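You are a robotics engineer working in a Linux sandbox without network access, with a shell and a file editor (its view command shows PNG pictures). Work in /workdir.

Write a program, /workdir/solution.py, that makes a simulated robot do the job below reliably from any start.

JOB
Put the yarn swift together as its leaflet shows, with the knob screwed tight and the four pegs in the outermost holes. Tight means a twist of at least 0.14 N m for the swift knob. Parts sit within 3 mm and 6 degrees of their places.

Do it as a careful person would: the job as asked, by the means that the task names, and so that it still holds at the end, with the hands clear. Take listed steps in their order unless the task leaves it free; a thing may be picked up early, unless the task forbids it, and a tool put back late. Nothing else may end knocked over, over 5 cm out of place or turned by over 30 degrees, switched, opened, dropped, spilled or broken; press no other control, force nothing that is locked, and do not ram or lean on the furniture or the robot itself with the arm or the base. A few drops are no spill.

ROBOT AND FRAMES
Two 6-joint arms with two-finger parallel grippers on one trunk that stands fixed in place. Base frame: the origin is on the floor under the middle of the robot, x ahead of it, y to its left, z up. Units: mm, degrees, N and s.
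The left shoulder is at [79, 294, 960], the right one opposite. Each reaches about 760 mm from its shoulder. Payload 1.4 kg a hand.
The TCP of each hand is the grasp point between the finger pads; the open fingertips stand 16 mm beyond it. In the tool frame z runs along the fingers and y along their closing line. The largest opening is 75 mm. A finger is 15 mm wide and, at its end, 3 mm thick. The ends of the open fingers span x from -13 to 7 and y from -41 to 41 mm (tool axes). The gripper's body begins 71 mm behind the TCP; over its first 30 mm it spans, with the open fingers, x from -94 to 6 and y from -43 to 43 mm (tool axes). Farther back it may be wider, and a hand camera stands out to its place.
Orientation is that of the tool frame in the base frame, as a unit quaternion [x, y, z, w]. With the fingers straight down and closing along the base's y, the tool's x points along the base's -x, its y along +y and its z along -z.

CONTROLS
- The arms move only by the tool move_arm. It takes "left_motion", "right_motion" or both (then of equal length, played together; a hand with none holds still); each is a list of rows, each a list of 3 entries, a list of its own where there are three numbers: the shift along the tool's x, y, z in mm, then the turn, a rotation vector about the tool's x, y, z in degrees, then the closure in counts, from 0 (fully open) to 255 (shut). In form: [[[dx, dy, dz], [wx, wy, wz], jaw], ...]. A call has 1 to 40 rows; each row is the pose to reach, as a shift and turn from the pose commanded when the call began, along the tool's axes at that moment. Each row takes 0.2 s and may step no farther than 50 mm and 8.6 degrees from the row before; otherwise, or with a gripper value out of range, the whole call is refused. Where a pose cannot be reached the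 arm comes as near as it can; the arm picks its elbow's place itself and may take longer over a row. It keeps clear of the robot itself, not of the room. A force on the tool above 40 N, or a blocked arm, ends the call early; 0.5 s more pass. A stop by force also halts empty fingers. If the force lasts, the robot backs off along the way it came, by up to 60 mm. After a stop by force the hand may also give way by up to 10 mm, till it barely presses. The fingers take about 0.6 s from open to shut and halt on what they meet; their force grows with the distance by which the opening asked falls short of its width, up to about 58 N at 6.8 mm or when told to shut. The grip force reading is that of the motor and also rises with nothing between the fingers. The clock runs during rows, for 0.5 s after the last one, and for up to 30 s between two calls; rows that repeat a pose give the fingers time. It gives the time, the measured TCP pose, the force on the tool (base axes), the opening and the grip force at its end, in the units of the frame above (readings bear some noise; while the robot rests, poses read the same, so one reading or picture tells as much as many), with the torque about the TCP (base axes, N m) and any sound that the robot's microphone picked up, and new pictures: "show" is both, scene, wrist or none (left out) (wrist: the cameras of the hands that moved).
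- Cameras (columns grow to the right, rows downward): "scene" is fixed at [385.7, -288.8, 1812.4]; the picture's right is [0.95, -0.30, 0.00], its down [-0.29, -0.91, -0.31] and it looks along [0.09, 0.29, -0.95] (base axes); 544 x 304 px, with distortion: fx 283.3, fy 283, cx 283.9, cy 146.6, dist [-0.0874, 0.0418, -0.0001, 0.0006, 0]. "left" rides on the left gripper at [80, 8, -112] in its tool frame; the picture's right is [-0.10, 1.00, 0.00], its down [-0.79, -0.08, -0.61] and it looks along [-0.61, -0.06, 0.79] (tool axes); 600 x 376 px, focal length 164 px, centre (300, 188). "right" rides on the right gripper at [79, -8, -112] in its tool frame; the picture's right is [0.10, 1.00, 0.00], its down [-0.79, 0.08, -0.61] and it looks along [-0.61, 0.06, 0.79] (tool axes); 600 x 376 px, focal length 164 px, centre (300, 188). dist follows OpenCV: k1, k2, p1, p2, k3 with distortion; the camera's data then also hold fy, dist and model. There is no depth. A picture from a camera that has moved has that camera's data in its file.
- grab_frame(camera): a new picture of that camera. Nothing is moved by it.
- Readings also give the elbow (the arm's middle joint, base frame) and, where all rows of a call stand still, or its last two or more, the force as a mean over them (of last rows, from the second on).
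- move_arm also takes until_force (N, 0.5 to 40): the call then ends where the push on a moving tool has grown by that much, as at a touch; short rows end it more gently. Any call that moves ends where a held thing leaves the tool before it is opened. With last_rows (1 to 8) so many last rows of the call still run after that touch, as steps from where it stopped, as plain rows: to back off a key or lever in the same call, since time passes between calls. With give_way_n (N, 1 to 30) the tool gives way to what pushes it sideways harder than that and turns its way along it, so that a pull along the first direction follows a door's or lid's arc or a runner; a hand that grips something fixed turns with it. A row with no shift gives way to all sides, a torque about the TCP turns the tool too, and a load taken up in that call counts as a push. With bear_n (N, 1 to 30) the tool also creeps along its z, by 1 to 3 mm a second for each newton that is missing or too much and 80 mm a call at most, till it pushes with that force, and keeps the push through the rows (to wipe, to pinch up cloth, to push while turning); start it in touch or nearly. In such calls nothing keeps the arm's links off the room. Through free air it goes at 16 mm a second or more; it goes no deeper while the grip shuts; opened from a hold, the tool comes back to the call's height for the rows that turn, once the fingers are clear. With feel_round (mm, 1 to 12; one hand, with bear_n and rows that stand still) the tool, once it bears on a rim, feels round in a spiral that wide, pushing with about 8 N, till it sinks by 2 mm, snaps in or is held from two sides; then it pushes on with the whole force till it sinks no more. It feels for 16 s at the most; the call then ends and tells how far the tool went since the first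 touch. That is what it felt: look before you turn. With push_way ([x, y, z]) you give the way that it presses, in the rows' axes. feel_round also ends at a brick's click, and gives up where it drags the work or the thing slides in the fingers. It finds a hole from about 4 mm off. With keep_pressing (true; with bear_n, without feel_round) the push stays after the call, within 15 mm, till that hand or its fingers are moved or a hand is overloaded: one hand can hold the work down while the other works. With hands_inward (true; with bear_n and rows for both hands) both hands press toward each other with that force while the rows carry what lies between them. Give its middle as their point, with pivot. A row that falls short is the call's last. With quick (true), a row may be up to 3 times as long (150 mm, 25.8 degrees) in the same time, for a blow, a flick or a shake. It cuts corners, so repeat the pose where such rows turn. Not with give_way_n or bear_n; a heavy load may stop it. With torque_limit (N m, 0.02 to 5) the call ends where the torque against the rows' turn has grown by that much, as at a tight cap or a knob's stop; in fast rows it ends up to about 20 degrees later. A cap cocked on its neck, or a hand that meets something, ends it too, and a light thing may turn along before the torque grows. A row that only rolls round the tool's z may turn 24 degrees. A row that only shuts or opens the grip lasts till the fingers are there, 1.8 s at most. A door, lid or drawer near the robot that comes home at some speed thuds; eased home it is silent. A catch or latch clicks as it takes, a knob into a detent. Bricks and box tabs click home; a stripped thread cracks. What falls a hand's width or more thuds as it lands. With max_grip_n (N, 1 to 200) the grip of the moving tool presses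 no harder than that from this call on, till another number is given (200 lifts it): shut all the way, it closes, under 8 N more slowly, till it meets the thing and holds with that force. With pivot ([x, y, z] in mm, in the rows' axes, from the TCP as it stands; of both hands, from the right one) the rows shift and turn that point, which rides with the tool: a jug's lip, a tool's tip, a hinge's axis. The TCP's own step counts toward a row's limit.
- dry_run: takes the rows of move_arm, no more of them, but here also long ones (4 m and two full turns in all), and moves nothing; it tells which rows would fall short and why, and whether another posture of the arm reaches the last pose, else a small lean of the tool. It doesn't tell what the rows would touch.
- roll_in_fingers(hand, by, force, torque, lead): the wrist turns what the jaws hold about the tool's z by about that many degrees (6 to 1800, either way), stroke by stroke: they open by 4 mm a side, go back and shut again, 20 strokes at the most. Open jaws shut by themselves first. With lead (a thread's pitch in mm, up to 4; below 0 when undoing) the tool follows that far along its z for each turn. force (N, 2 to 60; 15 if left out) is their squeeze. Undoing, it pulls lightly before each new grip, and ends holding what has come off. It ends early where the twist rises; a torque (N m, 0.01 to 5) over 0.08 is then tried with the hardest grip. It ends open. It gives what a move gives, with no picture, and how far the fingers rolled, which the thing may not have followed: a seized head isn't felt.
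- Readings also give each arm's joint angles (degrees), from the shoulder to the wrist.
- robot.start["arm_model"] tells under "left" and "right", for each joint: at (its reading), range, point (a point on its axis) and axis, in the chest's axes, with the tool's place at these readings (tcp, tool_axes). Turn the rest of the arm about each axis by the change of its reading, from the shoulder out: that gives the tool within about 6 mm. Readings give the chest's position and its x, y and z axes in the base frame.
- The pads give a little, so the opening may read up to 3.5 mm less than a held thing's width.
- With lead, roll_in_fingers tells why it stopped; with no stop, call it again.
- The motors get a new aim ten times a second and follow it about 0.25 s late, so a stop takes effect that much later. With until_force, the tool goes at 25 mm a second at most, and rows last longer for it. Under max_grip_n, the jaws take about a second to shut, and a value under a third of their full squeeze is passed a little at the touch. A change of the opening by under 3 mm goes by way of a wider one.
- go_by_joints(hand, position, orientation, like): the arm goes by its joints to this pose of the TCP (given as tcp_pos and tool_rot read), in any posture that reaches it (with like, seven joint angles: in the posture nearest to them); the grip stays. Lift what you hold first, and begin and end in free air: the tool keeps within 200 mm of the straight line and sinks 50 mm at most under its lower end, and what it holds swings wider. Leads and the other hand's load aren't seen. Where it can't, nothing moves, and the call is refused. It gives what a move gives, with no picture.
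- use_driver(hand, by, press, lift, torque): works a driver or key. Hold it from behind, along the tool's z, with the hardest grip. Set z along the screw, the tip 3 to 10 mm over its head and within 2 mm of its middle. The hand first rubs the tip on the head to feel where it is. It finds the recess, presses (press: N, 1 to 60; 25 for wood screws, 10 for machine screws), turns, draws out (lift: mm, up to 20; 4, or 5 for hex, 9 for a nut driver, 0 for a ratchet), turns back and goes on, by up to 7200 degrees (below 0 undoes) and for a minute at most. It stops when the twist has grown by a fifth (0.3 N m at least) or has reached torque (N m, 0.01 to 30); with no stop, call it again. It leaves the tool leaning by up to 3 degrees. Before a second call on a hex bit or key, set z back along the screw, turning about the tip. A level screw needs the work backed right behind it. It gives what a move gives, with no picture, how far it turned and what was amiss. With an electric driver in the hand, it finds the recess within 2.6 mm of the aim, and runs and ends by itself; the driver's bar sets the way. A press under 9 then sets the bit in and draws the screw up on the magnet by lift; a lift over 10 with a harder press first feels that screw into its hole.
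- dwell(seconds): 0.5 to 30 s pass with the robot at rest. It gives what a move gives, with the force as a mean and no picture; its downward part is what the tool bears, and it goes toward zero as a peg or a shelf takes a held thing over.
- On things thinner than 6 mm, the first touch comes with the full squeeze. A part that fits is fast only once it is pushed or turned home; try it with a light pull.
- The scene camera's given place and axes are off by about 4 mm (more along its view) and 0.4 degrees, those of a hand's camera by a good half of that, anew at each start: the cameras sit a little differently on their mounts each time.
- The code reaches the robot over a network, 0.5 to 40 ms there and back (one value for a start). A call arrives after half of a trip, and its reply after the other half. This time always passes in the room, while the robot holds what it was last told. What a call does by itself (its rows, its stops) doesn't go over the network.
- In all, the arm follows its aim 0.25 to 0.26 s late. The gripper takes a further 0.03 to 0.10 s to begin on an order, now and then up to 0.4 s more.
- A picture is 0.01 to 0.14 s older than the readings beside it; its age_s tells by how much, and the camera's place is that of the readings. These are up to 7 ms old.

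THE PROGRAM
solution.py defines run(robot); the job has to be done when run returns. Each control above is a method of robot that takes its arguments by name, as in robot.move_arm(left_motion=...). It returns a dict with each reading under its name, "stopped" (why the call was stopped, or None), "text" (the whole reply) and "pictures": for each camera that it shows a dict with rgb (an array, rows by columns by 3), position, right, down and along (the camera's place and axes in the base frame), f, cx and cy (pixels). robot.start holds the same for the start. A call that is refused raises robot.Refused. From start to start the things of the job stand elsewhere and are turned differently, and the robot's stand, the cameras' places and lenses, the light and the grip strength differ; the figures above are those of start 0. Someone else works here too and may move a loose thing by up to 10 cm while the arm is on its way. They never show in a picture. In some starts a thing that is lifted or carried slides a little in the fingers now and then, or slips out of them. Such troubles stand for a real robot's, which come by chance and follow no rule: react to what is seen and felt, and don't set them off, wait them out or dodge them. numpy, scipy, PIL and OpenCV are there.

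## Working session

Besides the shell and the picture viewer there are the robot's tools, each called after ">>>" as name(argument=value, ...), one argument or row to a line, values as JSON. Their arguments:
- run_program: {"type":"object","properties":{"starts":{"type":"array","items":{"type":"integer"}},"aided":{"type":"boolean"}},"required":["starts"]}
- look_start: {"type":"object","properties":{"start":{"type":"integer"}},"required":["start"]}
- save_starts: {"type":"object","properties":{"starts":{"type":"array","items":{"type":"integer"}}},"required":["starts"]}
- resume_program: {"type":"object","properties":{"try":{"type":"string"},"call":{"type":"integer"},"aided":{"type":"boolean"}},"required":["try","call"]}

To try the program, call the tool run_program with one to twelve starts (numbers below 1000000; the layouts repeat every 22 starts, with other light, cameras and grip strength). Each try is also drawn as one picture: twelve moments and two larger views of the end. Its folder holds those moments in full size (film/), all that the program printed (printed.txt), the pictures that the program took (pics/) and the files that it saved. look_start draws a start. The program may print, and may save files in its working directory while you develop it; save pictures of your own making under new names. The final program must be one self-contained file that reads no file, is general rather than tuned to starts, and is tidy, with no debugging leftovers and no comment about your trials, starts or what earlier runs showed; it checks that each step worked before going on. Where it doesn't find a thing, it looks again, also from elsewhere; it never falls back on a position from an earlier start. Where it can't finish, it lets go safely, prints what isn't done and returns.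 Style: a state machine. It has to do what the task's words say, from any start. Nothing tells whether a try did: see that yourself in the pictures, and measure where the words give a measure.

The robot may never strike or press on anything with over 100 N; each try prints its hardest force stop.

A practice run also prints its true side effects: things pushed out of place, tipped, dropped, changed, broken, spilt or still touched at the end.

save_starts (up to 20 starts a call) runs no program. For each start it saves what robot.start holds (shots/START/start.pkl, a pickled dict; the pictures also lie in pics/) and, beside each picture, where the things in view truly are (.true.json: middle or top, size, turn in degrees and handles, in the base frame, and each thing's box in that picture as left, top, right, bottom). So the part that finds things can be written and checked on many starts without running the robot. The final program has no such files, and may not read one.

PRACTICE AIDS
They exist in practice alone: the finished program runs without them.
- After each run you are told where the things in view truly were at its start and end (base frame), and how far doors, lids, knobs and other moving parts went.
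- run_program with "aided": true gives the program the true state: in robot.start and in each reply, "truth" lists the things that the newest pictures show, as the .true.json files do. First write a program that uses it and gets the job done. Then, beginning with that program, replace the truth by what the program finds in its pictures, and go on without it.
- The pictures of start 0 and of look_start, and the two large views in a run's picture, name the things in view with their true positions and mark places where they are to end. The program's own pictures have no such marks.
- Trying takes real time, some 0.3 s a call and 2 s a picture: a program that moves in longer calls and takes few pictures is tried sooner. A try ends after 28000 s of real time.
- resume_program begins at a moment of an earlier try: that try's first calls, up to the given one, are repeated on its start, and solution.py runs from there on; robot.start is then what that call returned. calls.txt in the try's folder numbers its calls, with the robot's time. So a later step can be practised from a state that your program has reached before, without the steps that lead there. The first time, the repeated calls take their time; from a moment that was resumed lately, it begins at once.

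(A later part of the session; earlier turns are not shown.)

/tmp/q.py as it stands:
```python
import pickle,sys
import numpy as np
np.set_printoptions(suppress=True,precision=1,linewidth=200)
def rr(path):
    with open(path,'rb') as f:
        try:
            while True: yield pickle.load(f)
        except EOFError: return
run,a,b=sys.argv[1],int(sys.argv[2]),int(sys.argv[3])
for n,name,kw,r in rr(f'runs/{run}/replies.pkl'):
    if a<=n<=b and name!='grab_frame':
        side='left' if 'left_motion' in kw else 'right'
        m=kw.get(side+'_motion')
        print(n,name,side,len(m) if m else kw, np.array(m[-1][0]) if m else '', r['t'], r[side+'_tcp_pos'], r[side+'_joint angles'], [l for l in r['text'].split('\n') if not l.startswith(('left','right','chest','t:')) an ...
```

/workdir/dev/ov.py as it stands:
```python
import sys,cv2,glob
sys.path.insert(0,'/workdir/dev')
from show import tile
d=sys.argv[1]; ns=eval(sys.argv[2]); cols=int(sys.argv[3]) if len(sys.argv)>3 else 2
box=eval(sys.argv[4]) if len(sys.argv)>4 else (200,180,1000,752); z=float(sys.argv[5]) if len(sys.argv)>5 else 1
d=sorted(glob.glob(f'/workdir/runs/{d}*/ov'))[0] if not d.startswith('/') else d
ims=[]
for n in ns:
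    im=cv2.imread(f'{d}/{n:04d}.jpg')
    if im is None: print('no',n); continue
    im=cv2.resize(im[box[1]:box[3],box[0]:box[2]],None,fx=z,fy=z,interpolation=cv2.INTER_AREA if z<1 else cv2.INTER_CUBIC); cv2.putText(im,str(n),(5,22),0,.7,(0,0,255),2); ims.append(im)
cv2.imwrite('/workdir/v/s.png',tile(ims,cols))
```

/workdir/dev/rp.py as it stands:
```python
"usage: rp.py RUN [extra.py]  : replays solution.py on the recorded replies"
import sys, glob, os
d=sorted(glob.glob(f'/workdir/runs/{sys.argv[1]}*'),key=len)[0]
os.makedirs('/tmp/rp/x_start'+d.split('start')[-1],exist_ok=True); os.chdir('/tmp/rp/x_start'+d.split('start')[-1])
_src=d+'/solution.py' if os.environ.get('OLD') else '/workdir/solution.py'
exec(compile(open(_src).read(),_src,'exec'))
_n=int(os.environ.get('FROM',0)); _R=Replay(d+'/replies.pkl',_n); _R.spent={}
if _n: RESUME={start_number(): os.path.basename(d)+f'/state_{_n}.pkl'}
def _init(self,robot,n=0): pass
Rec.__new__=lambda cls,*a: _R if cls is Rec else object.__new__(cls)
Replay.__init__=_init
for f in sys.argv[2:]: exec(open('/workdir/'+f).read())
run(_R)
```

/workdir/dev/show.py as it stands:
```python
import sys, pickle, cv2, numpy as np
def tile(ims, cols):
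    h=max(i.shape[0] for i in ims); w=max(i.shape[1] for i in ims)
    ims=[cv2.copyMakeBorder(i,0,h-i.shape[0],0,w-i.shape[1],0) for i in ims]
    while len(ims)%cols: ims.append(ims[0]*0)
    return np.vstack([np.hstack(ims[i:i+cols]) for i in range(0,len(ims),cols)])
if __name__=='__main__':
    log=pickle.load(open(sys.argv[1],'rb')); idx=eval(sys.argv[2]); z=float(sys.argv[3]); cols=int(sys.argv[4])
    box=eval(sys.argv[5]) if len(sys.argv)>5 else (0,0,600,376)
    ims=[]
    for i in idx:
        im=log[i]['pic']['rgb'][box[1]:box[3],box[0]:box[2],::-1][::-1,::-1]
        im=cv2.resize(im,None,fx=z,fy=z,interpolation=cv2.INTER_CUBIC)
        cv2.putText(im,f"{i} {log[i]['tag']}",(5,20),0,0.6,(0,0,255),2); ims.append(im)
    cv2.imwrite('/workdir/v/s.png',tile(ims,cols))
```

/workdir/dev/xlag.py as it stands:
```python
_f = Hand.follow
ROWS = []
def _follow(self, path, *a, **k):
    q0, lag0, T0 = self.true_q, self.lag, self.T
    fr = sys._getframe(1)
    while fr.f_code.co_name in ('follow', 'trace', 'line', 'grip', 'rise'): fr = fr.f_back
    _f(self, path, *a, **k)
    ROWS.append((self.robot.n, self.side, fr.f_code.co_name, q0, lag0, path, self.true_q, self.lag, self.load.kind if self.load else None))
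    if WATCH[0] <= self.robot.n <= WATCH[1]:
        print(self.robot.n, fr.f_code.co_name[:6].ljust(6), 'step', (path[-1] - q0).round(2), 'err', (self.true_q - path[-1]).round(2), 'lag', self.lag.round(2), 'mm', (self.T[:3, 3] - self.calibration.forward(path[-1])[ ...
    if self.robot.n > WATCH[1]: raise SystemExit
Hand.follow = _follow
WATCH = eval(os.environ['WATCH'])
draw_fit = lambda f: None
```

```bash
cd /workdir; WATCH="[19,70]" timeout 900 python dev/rp.py 047_start59 dev/xlag.py 2>&1 | tail -60
```

```text
22 approa step [-0.   -2.99 -1.32  4.31 -0.   -0.01] err [-0.13 -0.1  -0.14  0.08 -0.04 -0.04] lag [ 0.02 -1.09 -0.49  0.14  0.29 -0.15] mm [ 0.7 -0.9  1.2]
24 travel step [ 30.51  -3.93  -8.19 -12.93 -38.58 -95.88] err [-0.   -0.35  0.07  0.3  -0.21 -0.02] lag [ 0.27  0.61 -0.05 -1.01 -0.24 -0.23] mm [-1.2  0.   2.1]
26 hover  step [ 0.05  1.51  1.18 -2.52  0.32  0.17] err [ 0.3  -0.06 -0.53  0.67  0.11 -0.18] lag [ 0.07  0.43  0.59 -1.51  0.15  0.22] mm [-0.7  2.   2.5]
28 hover  step [-0.21  0.38  1.01 -1.5  -0.11  0.22] err [ 0.08 -0.08 -0.32  0.41  0.15  0.03] lag [-0.17  0.48  0.62 -1.48 -0.17  0.31] mm [0.1 0.4 1.8]
30 hover  step [-0.17  0.21  0.33 -0.56 -0.01  0.18] err [ 0.13  0.06 -0.01 -0.05  0.04  0.09] lag [-0.33  0.41  0.5  -1.25 -0.22  0.28] mm [-0.5  1.  -0.4]
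32 sink   step [-0.03  1.15  1.28 -2.45  0.07 -0.04] err [-0.08 -0.19  0.01  0.11 -0.07  0.06] lag [-0.27  0.58  0.32 -1.22 -0.01  0.14] mm [ 0.2 -0.4  1.4]
34 thread step [ 0.15  4.41  3.18 -7.6   0.14  0.09] err [ 0.08 -3.47 -1.65  0.98 -0.96 -0.09] lag [-0.16  3.66  1.83 -1.79  1.16  0.25] mm [11.7 10.6 36.7]
36 hover  step [-0.21  5.16 -0.92  0.33 -0.25 -2.35] err [ 0.04 -3.95 -1.06  1.3  -0.47  0.32] lag [-0.27  4.17  0.3  -1.62  0.54 -0.63] mm [ 9.3  7.6 37.5]
38 hover  step [ 0.05  4.7   0.65 -1.66  0.56 -0.35] err [-0.16 -3.97 -1.6   2.16 -0.66  0.01] lag [-0.11  4.55  1.99 -3.15  1.23 -0.59] mm [10.1  6.5 39.3]
40 hover  step [ 0.14  4.5   0.92 -1.95  0.69 -0.03] err [-0.21 -4.4  -0.79  1.49 -0.63 -0.39] lag [ 0.1   5.05  1.23 -2.38  1.55 -0.22] mm [ 9.8  5.3 39.7]
42 hover  step [ 0.2   4.64  0.38 -1.3   0.64  0.47] err [-0.16 -4.54 -0.43  1.11 -0.51 -0.08] lag [ 0.28  5.23  0.82 -1.99  1.6   0.33] mm [ 9.3  5.4 39.6]
44 hover  step [ 0.24  4.93 -0.31 -0.84  0.77  0.59] err [-0.08 -4.67 -0.13  1.08 -0.38 -0.62] lag [ 0.35  5.37 -0.16 -1.98  1.56  1.01] mm [ 8.2  4.8 39.2]
45 sink   step [ 0.09  6.7   0.8  -3.79  0.38  0.64] err [ 0.19 -6.17 -1.62  3.83  0.09 -0.49] lag [ 0.2   6.71  1.77 -4.52  1.17  1.19] mm [10.5  7.4 56.1]
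47 approa step [-0.02 -2.1  -1.99  4.09 -0.01 -0.02] err [-0.1   0.84  0.51  0.3   0.33  0.  ] lag [ 0.26 -1.7  -0.68 -1.    0.79  0.8 ] mm [ -4.1  -4.5 -10.7]
49 hover  step [-0.14 -1.1  -3.18  6.52  0.36  2.13] err [ 0.21  0.31  0.1  -0.13  0.67  0.05] lag [-0.01 -1.45 -0.32 -0.43  0.18  0.53] mm [-0.5 -0.4 -3.1]
51 hover  step [-0.2  -0.53  1.49 -1.4  -0.38  0.38] err [ 0.12  0.21  0.27 -0.18 -0.03  0.09] lag [-0.19 -1.43  0.25 -1.01 -0.1   0.46] mm [-1.7  0.4 -3. ]
53 sink   step [-0.03  0.8   1.5  -2.75 -0.08  0.09] err [ 0.   -0.03  0.08 -0.1   0.15  0.  ] lag [-0.2   0.53  0.35 -1.01 -0.26  0.47] mm [ 0.2 -0.3 -0.1]
55 thread step [ 0.08  4.02  3.15 -7.39 -0.02  0.1 ] err [-0.08 -0.    0.09  0.01  0.09  0.08] lag [-0.06  0.52  0.33 -1.1  -0.34  0.39] mm [-0.1 -1.1 -0.5]
57 sink   step [ 0.09  2.88  0.94 -3.87  0.04  0.1 ] err [-0.02 -1.66 -0.17 -0.07 -0.43 -0.03] lag [ 0.01  2.1   0.48 -0.86  0.19  0.44] mm [ 5.3  4.3 15.2]
59 wiggle step [ 0.47  0.88 -2.93  4.1   1.61  1.68] err [ 0.1   0.64  0.19 -0.35  0.49 -0.11] lag [-0.01 -0.63  0.94  0.19 -0.48  0.59] mm [-1.2 -1.5 -6. ]
60 sink   step [-0.08  1.38  0.47 -2.32 -0.49  0.12] err [ 0.27 -1.45 -0.36  1.97  0.56  0.03] lag [-0.23  1.86  0.65 -2.87 -0.95  0.56] mm [-1.2  0.3 11.5]
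62 wiggle step [ 0.16  1.86 -5.01  6.07  0.49  0.76] err [-0.   -0.02  0.37 -1.11  0.29  0.16] lag [ 0.11 -0.01  0.61  1.   -0.29  0.3 ] mm [ 2.3  0.5 -0.4]
63 sink   step [-0.01  1.27  0.08 -0.57 -0.28 -0.17] err [-0.11 -1.33 -0.    0.48  0.28  0.09] lag [ 0.17  1.77 -0.08 -1.23 -0.69 -0.02] mm [ 2.9 -0.2 10.9]
65 thread step [  0.6    4.62 -13.51  15.31   1.73   0.92] err [ 0.33 -0.07  0.49 -0.41  0.16 -0.01] lag [ 0.01  0.73 -1.43  0.46  0.48  0.47] mm [-2.   1.7 -1.5]
67 sink   step [ 0.01  2.36  0.99 -2.98  0.21  0.55] err [ 0.17 -1.79 -0.22  0.62  0.03 -0.22] lag [-0.07  2.23  0.3  -1.26  0.55  0.68] mm [ 3.1  3.5 16.2]
```

```bash
cd /workdir; python dev/ov.py 047_start59 "[31,33,35,54,56,58]" 3 "(180,60,420,260)" 3; python /tmp/q.py 047_start59 30 36
```

```text
30 move_arm right 4 [ 1.5 -2.   1.7] 74.9 [501.1, -61.2, 833.9] [26.8, 44.2, 0.0, 77.6, 34.6, 81.0, -15.7] [] {'stopped': None}
32 move_arm right 7 [ 5.  -1.4 11.1] 77.2 [501.6, -61.8, 822.2] [26.7, 45.2, 0.0, 78.7, 32.5, 81.0, -15.7] [] {'stopped': None}
34 move_arm right 15 [17.2  1.5 37.5] 81.1 [513.2, -50.2, 814.7] [27.0, 46.0, 0.0, 80.3, 25.9, 80.1, -15.6] [] {'stopped': None}
36 move_arm right 18 [-9.  -4.1  2.6] 85.9 [516.3, -50.0, 813.2] [26.8, 47.4, 0.0, 78.0, 27.7, 79.3, -17.6] [] {'stopped': None}
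```

View /workdir/v/s.png

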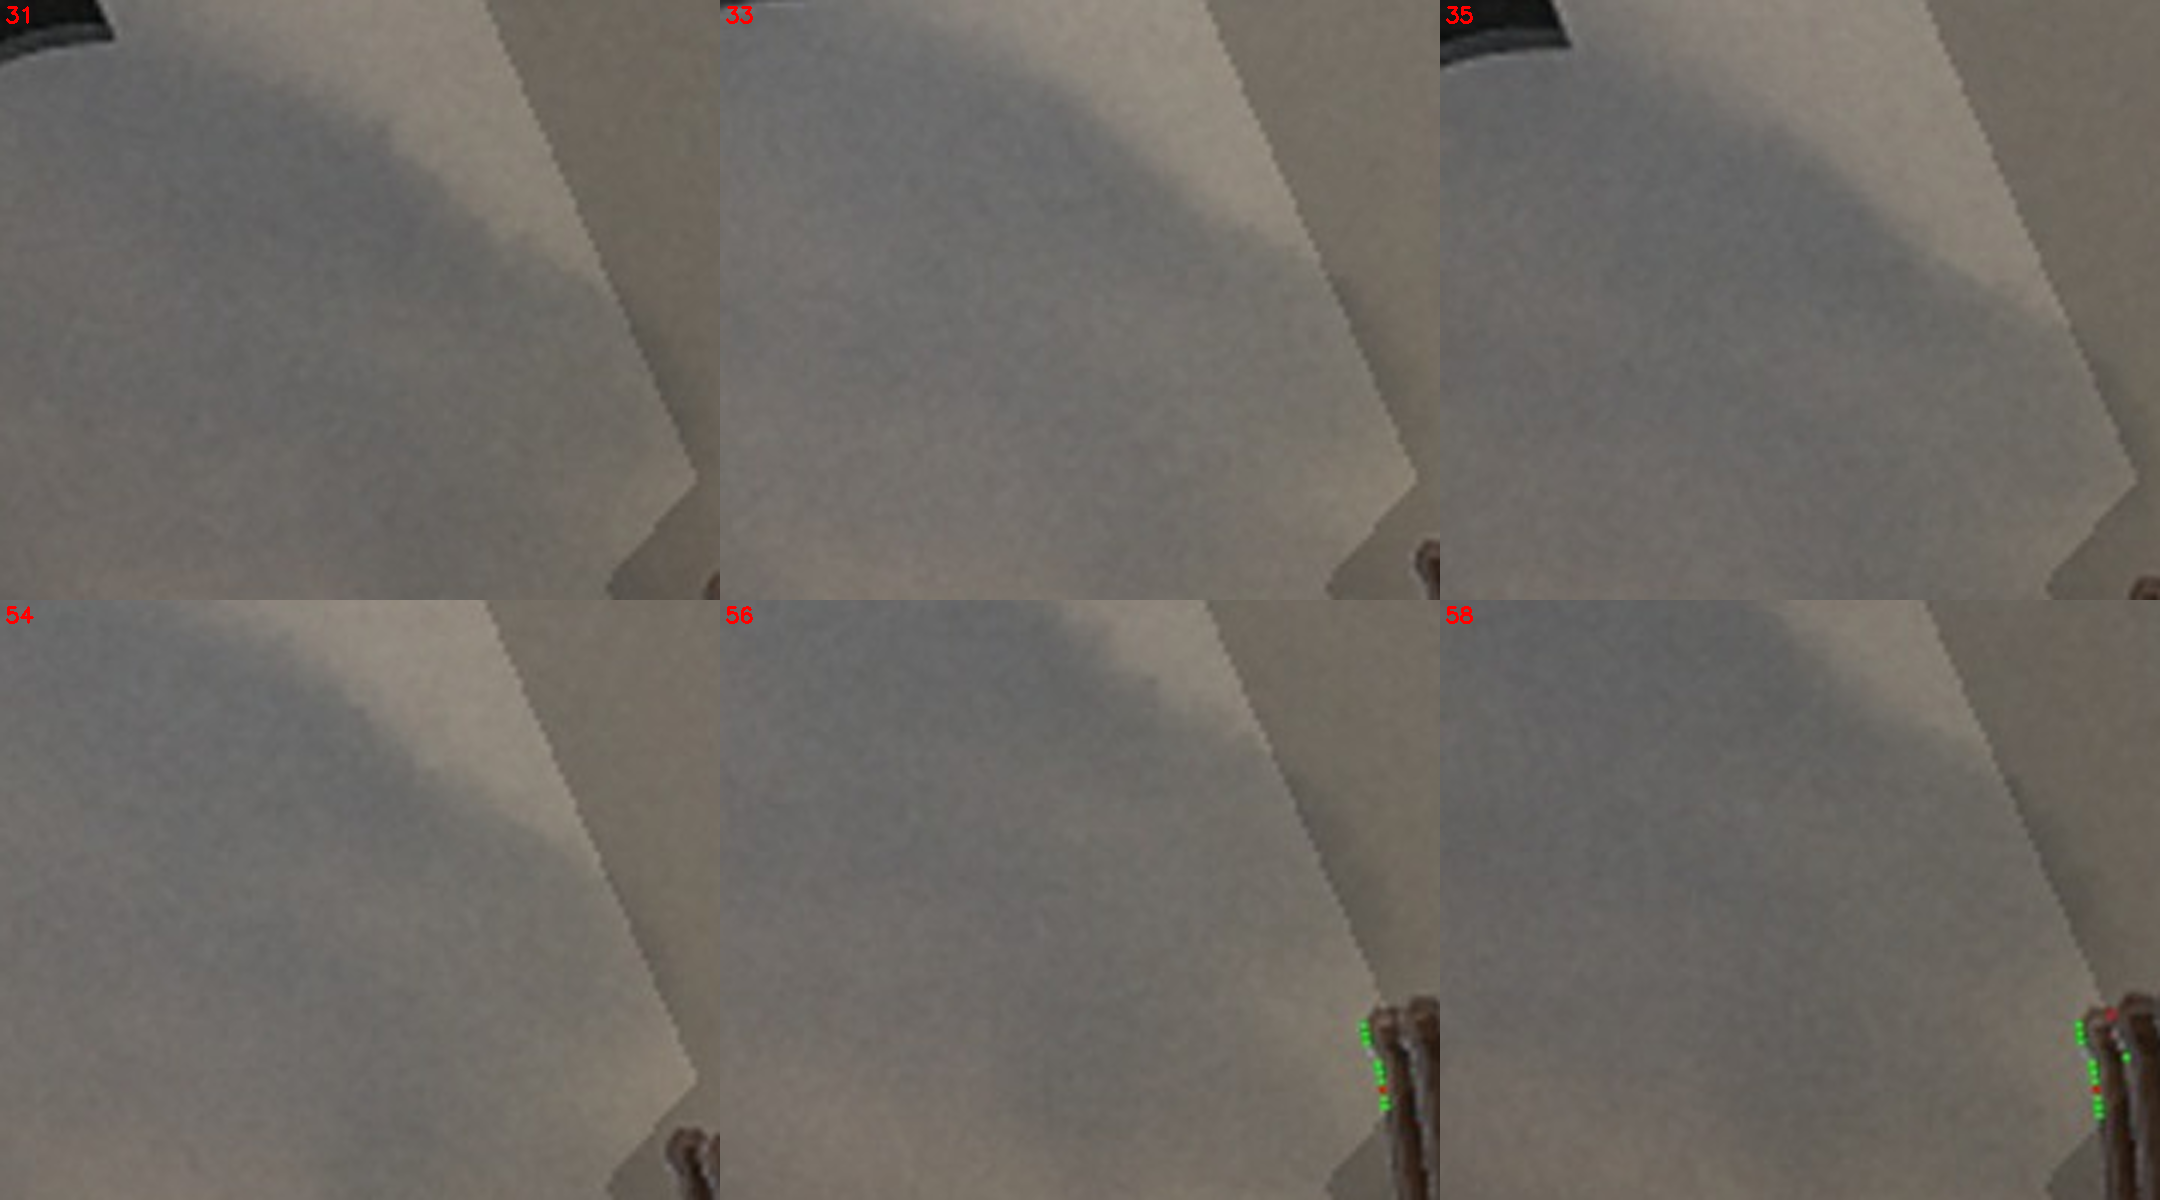

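```bash
cd /workdir; cat dev/ov.py; python -c "
import cv2,glob
print(cv2.imread(sorted(glob.glob('runs/047_start59/ov/*'))[10]).shape)"; python dev/ov.py 047_start59 "[31,33,35,54,56,58]" 3 "(600,350,1200,900)" 1
```

```text
import sys,cv2,glob
sys.path.insert(0,'/workdir/dev')
from show import tile
d=sys.argv[1]; ns=eval(sys.argv[2]); cols=int(sys.argv[3]) if len(sys.argv)>3 else 2
box=eval(sys.argv[4]) if len(sys.argv)>4 else (200,180,1000,752); z=float(sys.argv[5]) if len(sys.argv)>5 else 1
d=sorted(glob.glob(f'/workdir/runs/{d}*/ov'))[0] if not d.startswith('/') else d
ims=[]
for n in ns:
    im=cv2.imread(f'{d}/{n:04d}.jpg')
    if im is None: print('no',n); continue
    im=cv2.resize(im[box[1]:box[3],box[0]:box[2]],None,fx=z,fy=z,interpolation=cv2.INTER_AREA if z<1 else cv2.INTER_CUBIC); cv2.putText(im,str(n),(5,22),0,.7,(0,0,255),2); ims.append(im)
cv2.imwrite('/workdir/v/s.png',tile(ims,cols))
(752, 1200, 3)
```

View /workdir/v/s.png

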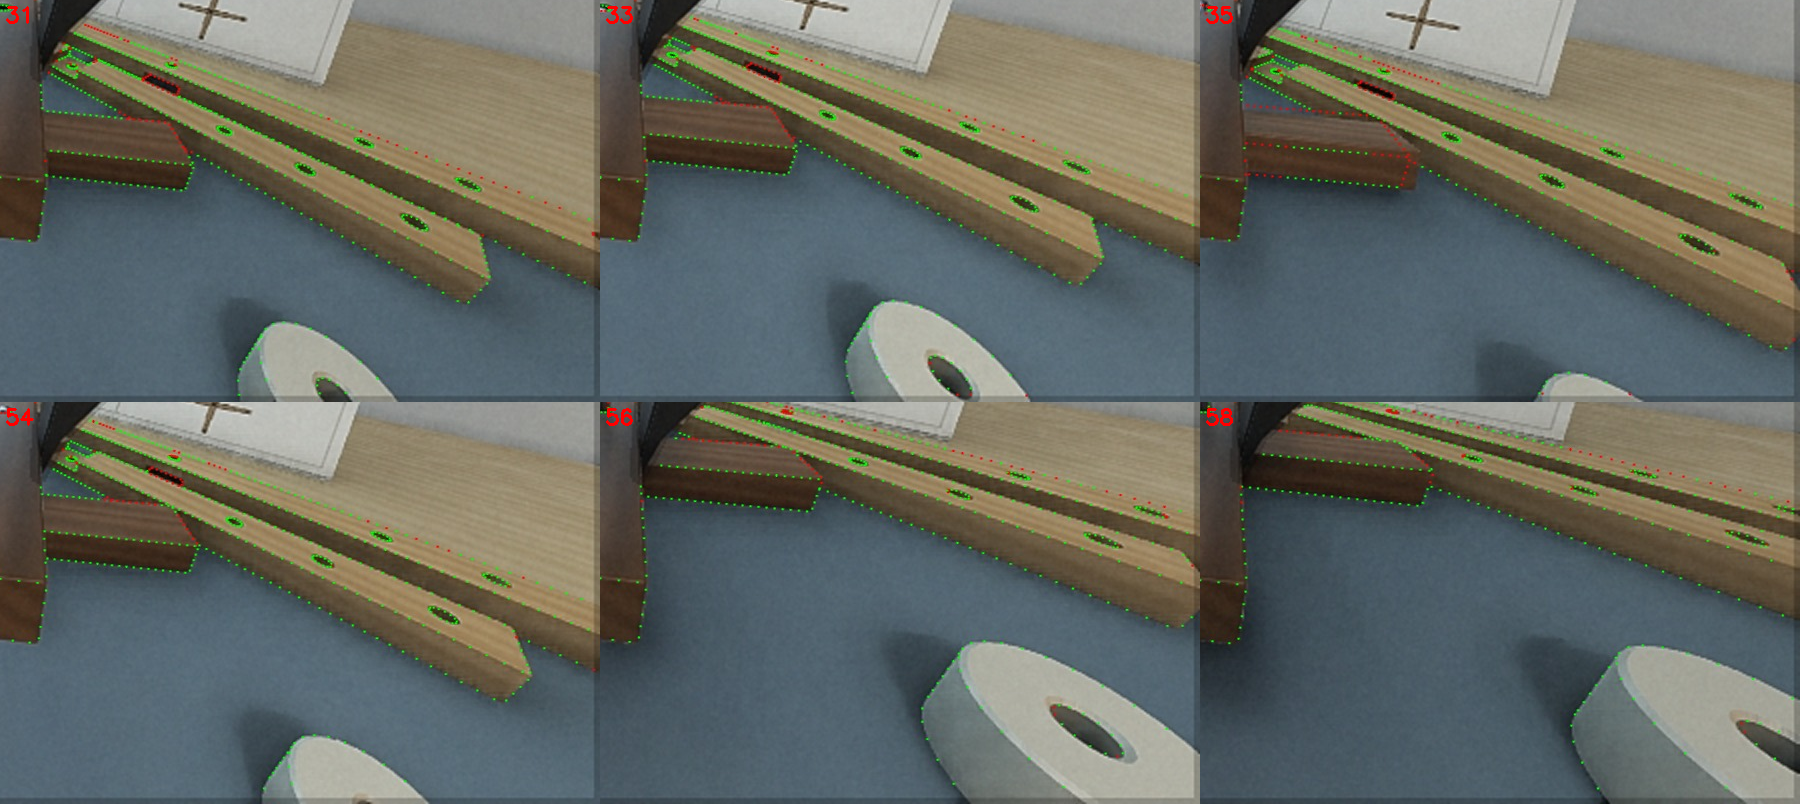

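```bash
cd /workdir; python dev/ov.py 047_start59 "[31,33,35,54,56,58,61,64,68]" 3 "(400,280,820,620)" 1.4
```

```text
(no output)
```

View /workdir/v/s.png

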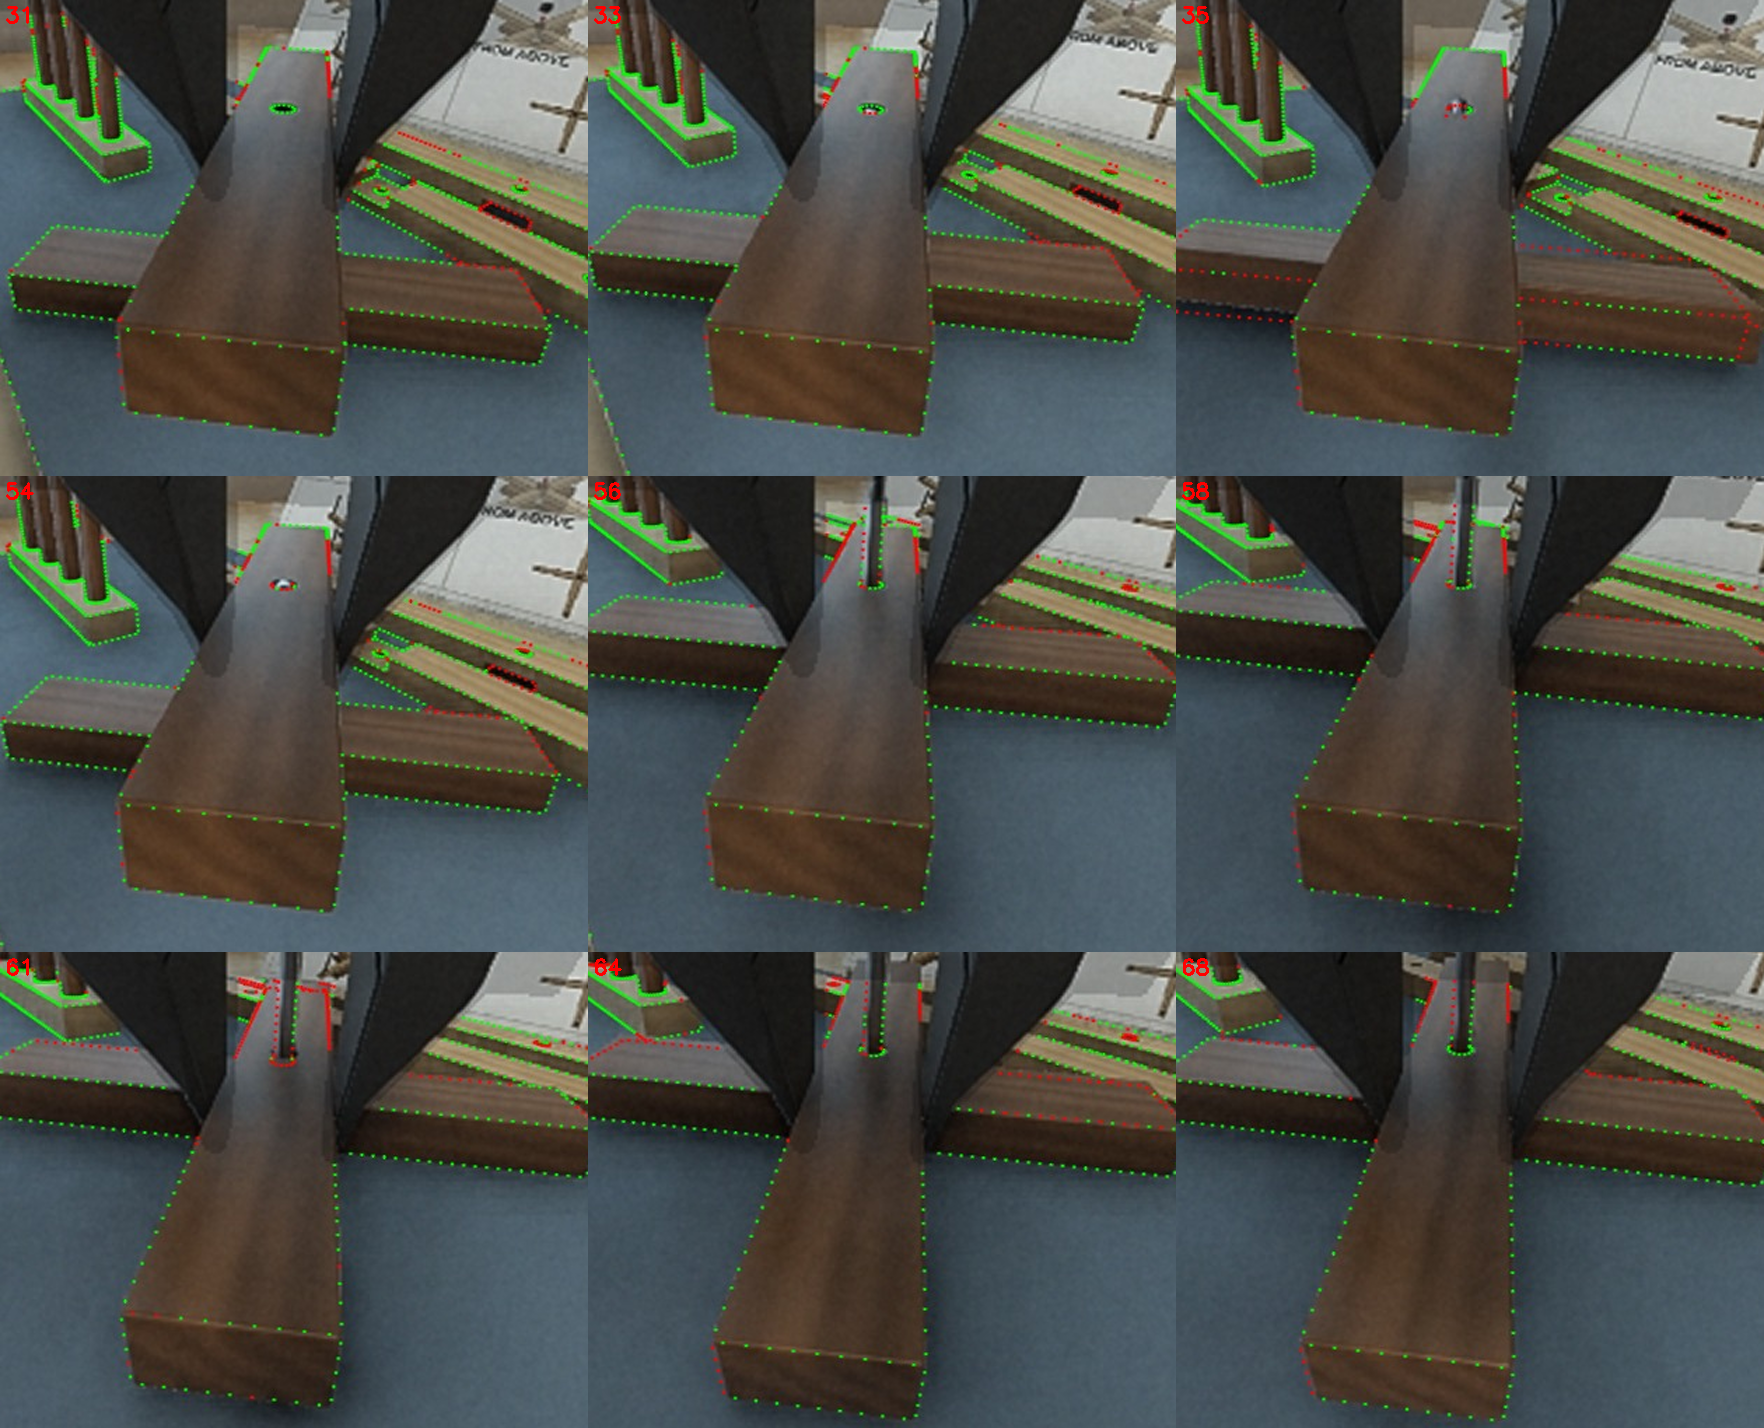

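```bash
cd /workdir; ls runs | sed 's/_.*//' | uniq -c | tail -12; for r in 043 044 045 047; do dev/lg $r | grep -E "^0[0-9]+_|fetch (foot|upper)" | sed -E 's/\(.*\) //; s/pick[0-9]* //; s/hover[0-9]*/h/g; s/^[0-9]+ t[0-9.]+ fetch //' | awk '/^0[0-9]+_/{printf "\n%s ", $0; next}{printf "| %s", $0}'; done
```

```text
      1 036
      1 037
      2 038
      1 039
      1 040
      1 041
      1 042
      4 043
     12 044
     12 045
      1 046
     12 047

043_start17 | foot: >23 h sink h sink| upper: (rc9.5off39z25pitch38roll-15s)| upper: >118 h sink h sink wiggle sink
043_start21 | foot: >21 h sink h sink| upper: (rc13.6off51z26pitch38roll-18)| upper: >147 h sink h sink
043_start3 | foot: >23 h sink h sink wiggle sink| upper: (rc8.5off38z25pitch29roll-15s)| upper: >123 h sink h sink wiggle sink wiggle sink
043_start4 | foot: >20 h sink h sink| upper: (rc9.7off39z25pitch38roll-15s)| upper: >124 h sink h sink wiggle sink wiggle sink
044_start10 | foot: >23 h sink h sink wiggle sink| upper: (rc9.6off39z25pitch38roll-15s)| upper: >133 h sink h sink wiggle sink
044_start11 | foot: >21 h sink h sink| upper: (lc11.9off-39z26pitch38roll18)| upper: >117 h sink h sink
044_start12 | foot: >21 h sink h sink wiggle sink| upper: (rc9.6off39z25pitch38roll-15s)| upper: >113 h sink h sink wiggle sink wiggle sink
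044_start13 | foot: >20 h sink h sink wiggle sink| upper: (lc14.0off-67z26pitch38roll18)| upper: >129 h sink h sink wiggle sink wiggle sink| upper: >166 h sink wiggle sink
044_start14 | foot: >22 h sink h sink| upper: NONE| upper: >121 h sink h sink wiggle sink
044_start15 | foot: >22 h sink h sink wiggle sink| upper: NONE| upper: NONE| upper: >142 h sink h sink wiggle sink
044_start16 | foot: >21 h sink h sink wiggle sink| upper: (lc14.2off-67z26pitch38roll18)| upper: >124 h sink h sink wiggle sink wiggle sink
044_start18 | foot: >21 | foot: >43 h sink h sink| upper: (lc11.5off-67z25pitch38roll15)| upper: >145 h sink h sink wiggle sink
044_start5 | foot: >22 h sink h sink wiggle sink| upper: (rc13.0off85z25pitch38roll-15)| upper: >122 h sink h sink wiggle sink
044_start6 | foot: >21 h sink h sink wiggle sink| upper: (lc17.4off-105z26pitch38roll1)| upper: >119 h sink h sink
044_start7 | foot: pick4| foot: >41 | foot: >63 h sink h sink| upper: (lc13.8off-67z26pitch38roll18)| upper: >170 h sink h sink wiggle sink
044_start8 | foot: >21 h sink h sink wiggle sink| upper: (lc12.7off-39z26pitch38roll18)| upper: >123 h sink h sink
045_start0 | foot: >21 h sink h sink wiggle sink| upper: (lc13.4off-67z26pitch38roll18)| upper: >120 h sink h sink wiggle sink wiggle sink
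045_start1 | foot: >21 h sink h sink| upper: (rc8.4off38z25pitch29roll-15s)| upper: >119 h sink h sink wiggle sink
045_start15 | foot: >22 h sink h sink wiggle sink| upper: NONE| upper: pick4| upper: >145 h
045_start18 | foot: >21 h sink h sink wiggle sink| upper: (lc11.8off-67z25pitch38roll15)| upper: >117 | upper: >141 h sink h sink wiggle sink
045_start19 | foot: >23 h sink h sink wiggle sink wiggle sink h sink wiggle sink wiggle sink h sink wiggle sink wiggle sink h sink wiggle sink wiggle sink| foot: >126 h sink wiggle sink| upper: (rc11.4off38z27pitch28roll-18)| upper: >218 h sink h sink wiggle sink
045_start2 | foot: >24 h sink h sink wiggle sink| upper: NONE| upper: >122 h sink h sink wiggle sink
045_start20 | foot: >21 h sink h sink h sink h sink| upper: (rc12.4off39z26pitch38roll-18)| upper: >137 h sink h sink wiggle sink
045_start36 | foot: >23 h sink h sink wiggle sink| upper: NONE| upper: >132 h sink h sink wiggle sink wiggle sink
045_start37 | foot: >21 h sink h sink wiggle sink| upper: NONE| upper: NONE| upper: >136 h sink h sink
045_start5 | foot: >22 h sink h sink wiggle sink| upper: (rc13.4off51z26pitch38roll-18)| upper: >130 h sink h sink
045_start7 | foot: >21 | foot: >45 | foot: >69 h sink h sink wiggle sink| upper: (lc13.7off-67z26pitch38roll18)| upper: >174 h sink h sink wiggle sink
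045_start9 | foot: >21 h sink h sink wiggle sink| upper: (rc10.4off39z25pitch38roll-15)| upper: >108 h sink h sink wiggle sink
047_start40 | foot: >21 h sink h sink wiggle sink| upper: (lc11.3off-67z25pitch38roll15)| upper: >114 h sink h sink
047_start41 | foot: >21 h sink h sink wiggle sink wiggle sink| upper: (rc11.4off38z27pitch28roll-18)| upper: >117 h sink h sink
047_start45 | foot: >21 h sink h sink| upper: (rc8.7off38z25pitch29roll-15s)| upper: >107 h sink h sink
047_start46 | foot: >21 h sink h sink wiggle sink| upper: NONE| upper: >119 h sink h sink
047_start51 | foot: >20 h sink h sink wiggle sink| upper: (lc13.6off-67z26pitch38roll18)| upper: >120 h sink h sink wiggle sink
047_start52 | foot: >21 h sink h sink wiggle sink| upper: (lc12.2off-39z26pitch38roll18)| upper: >113 h sink h sink wiggle sink
047_start54 | foot: >21 h sink h sink| upper: (rc9.1off39z25pitch38roll-15s)| upper: >126 h sink h sink wiggle sink wiggle sink
047_start55 | foot: >21 h sink h sink h sink h sink| upper: (lc11.9off-67z25pitch38roll15)| upper: >143 h sink h sink wiggle sink
047_start56 | foot: >21 h sink h sink wiggle sink| upper: (rc9.2off39z25pitch38roll-15s)| upper: >113 h sink h sink
047_start57 | foot: >21 h sink h sink wiggle sink| upper: (lc15.2off-85z26pitch38roll18)| upper: >129 h sink h sink wiggle sink
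047_start59 | foot: >21 h sink h sink h sink h sink wiggle sink wiggle sink h sink wiggle sink wiggle| foot: pick3| foot: pick| foot: >112 h sink feel sink h sink h sink h sink wiggle sink wiggle| foot: NONE| foot: NONE| foot: NONE| foot: NONE
047_start60 | foot: pick2| foot: >33 h sink feel sink h sink| upper: (lc14.3off-67z26pitch38roll18)| upper: >144 h sink h sink wiggle sink wiggle sink
```

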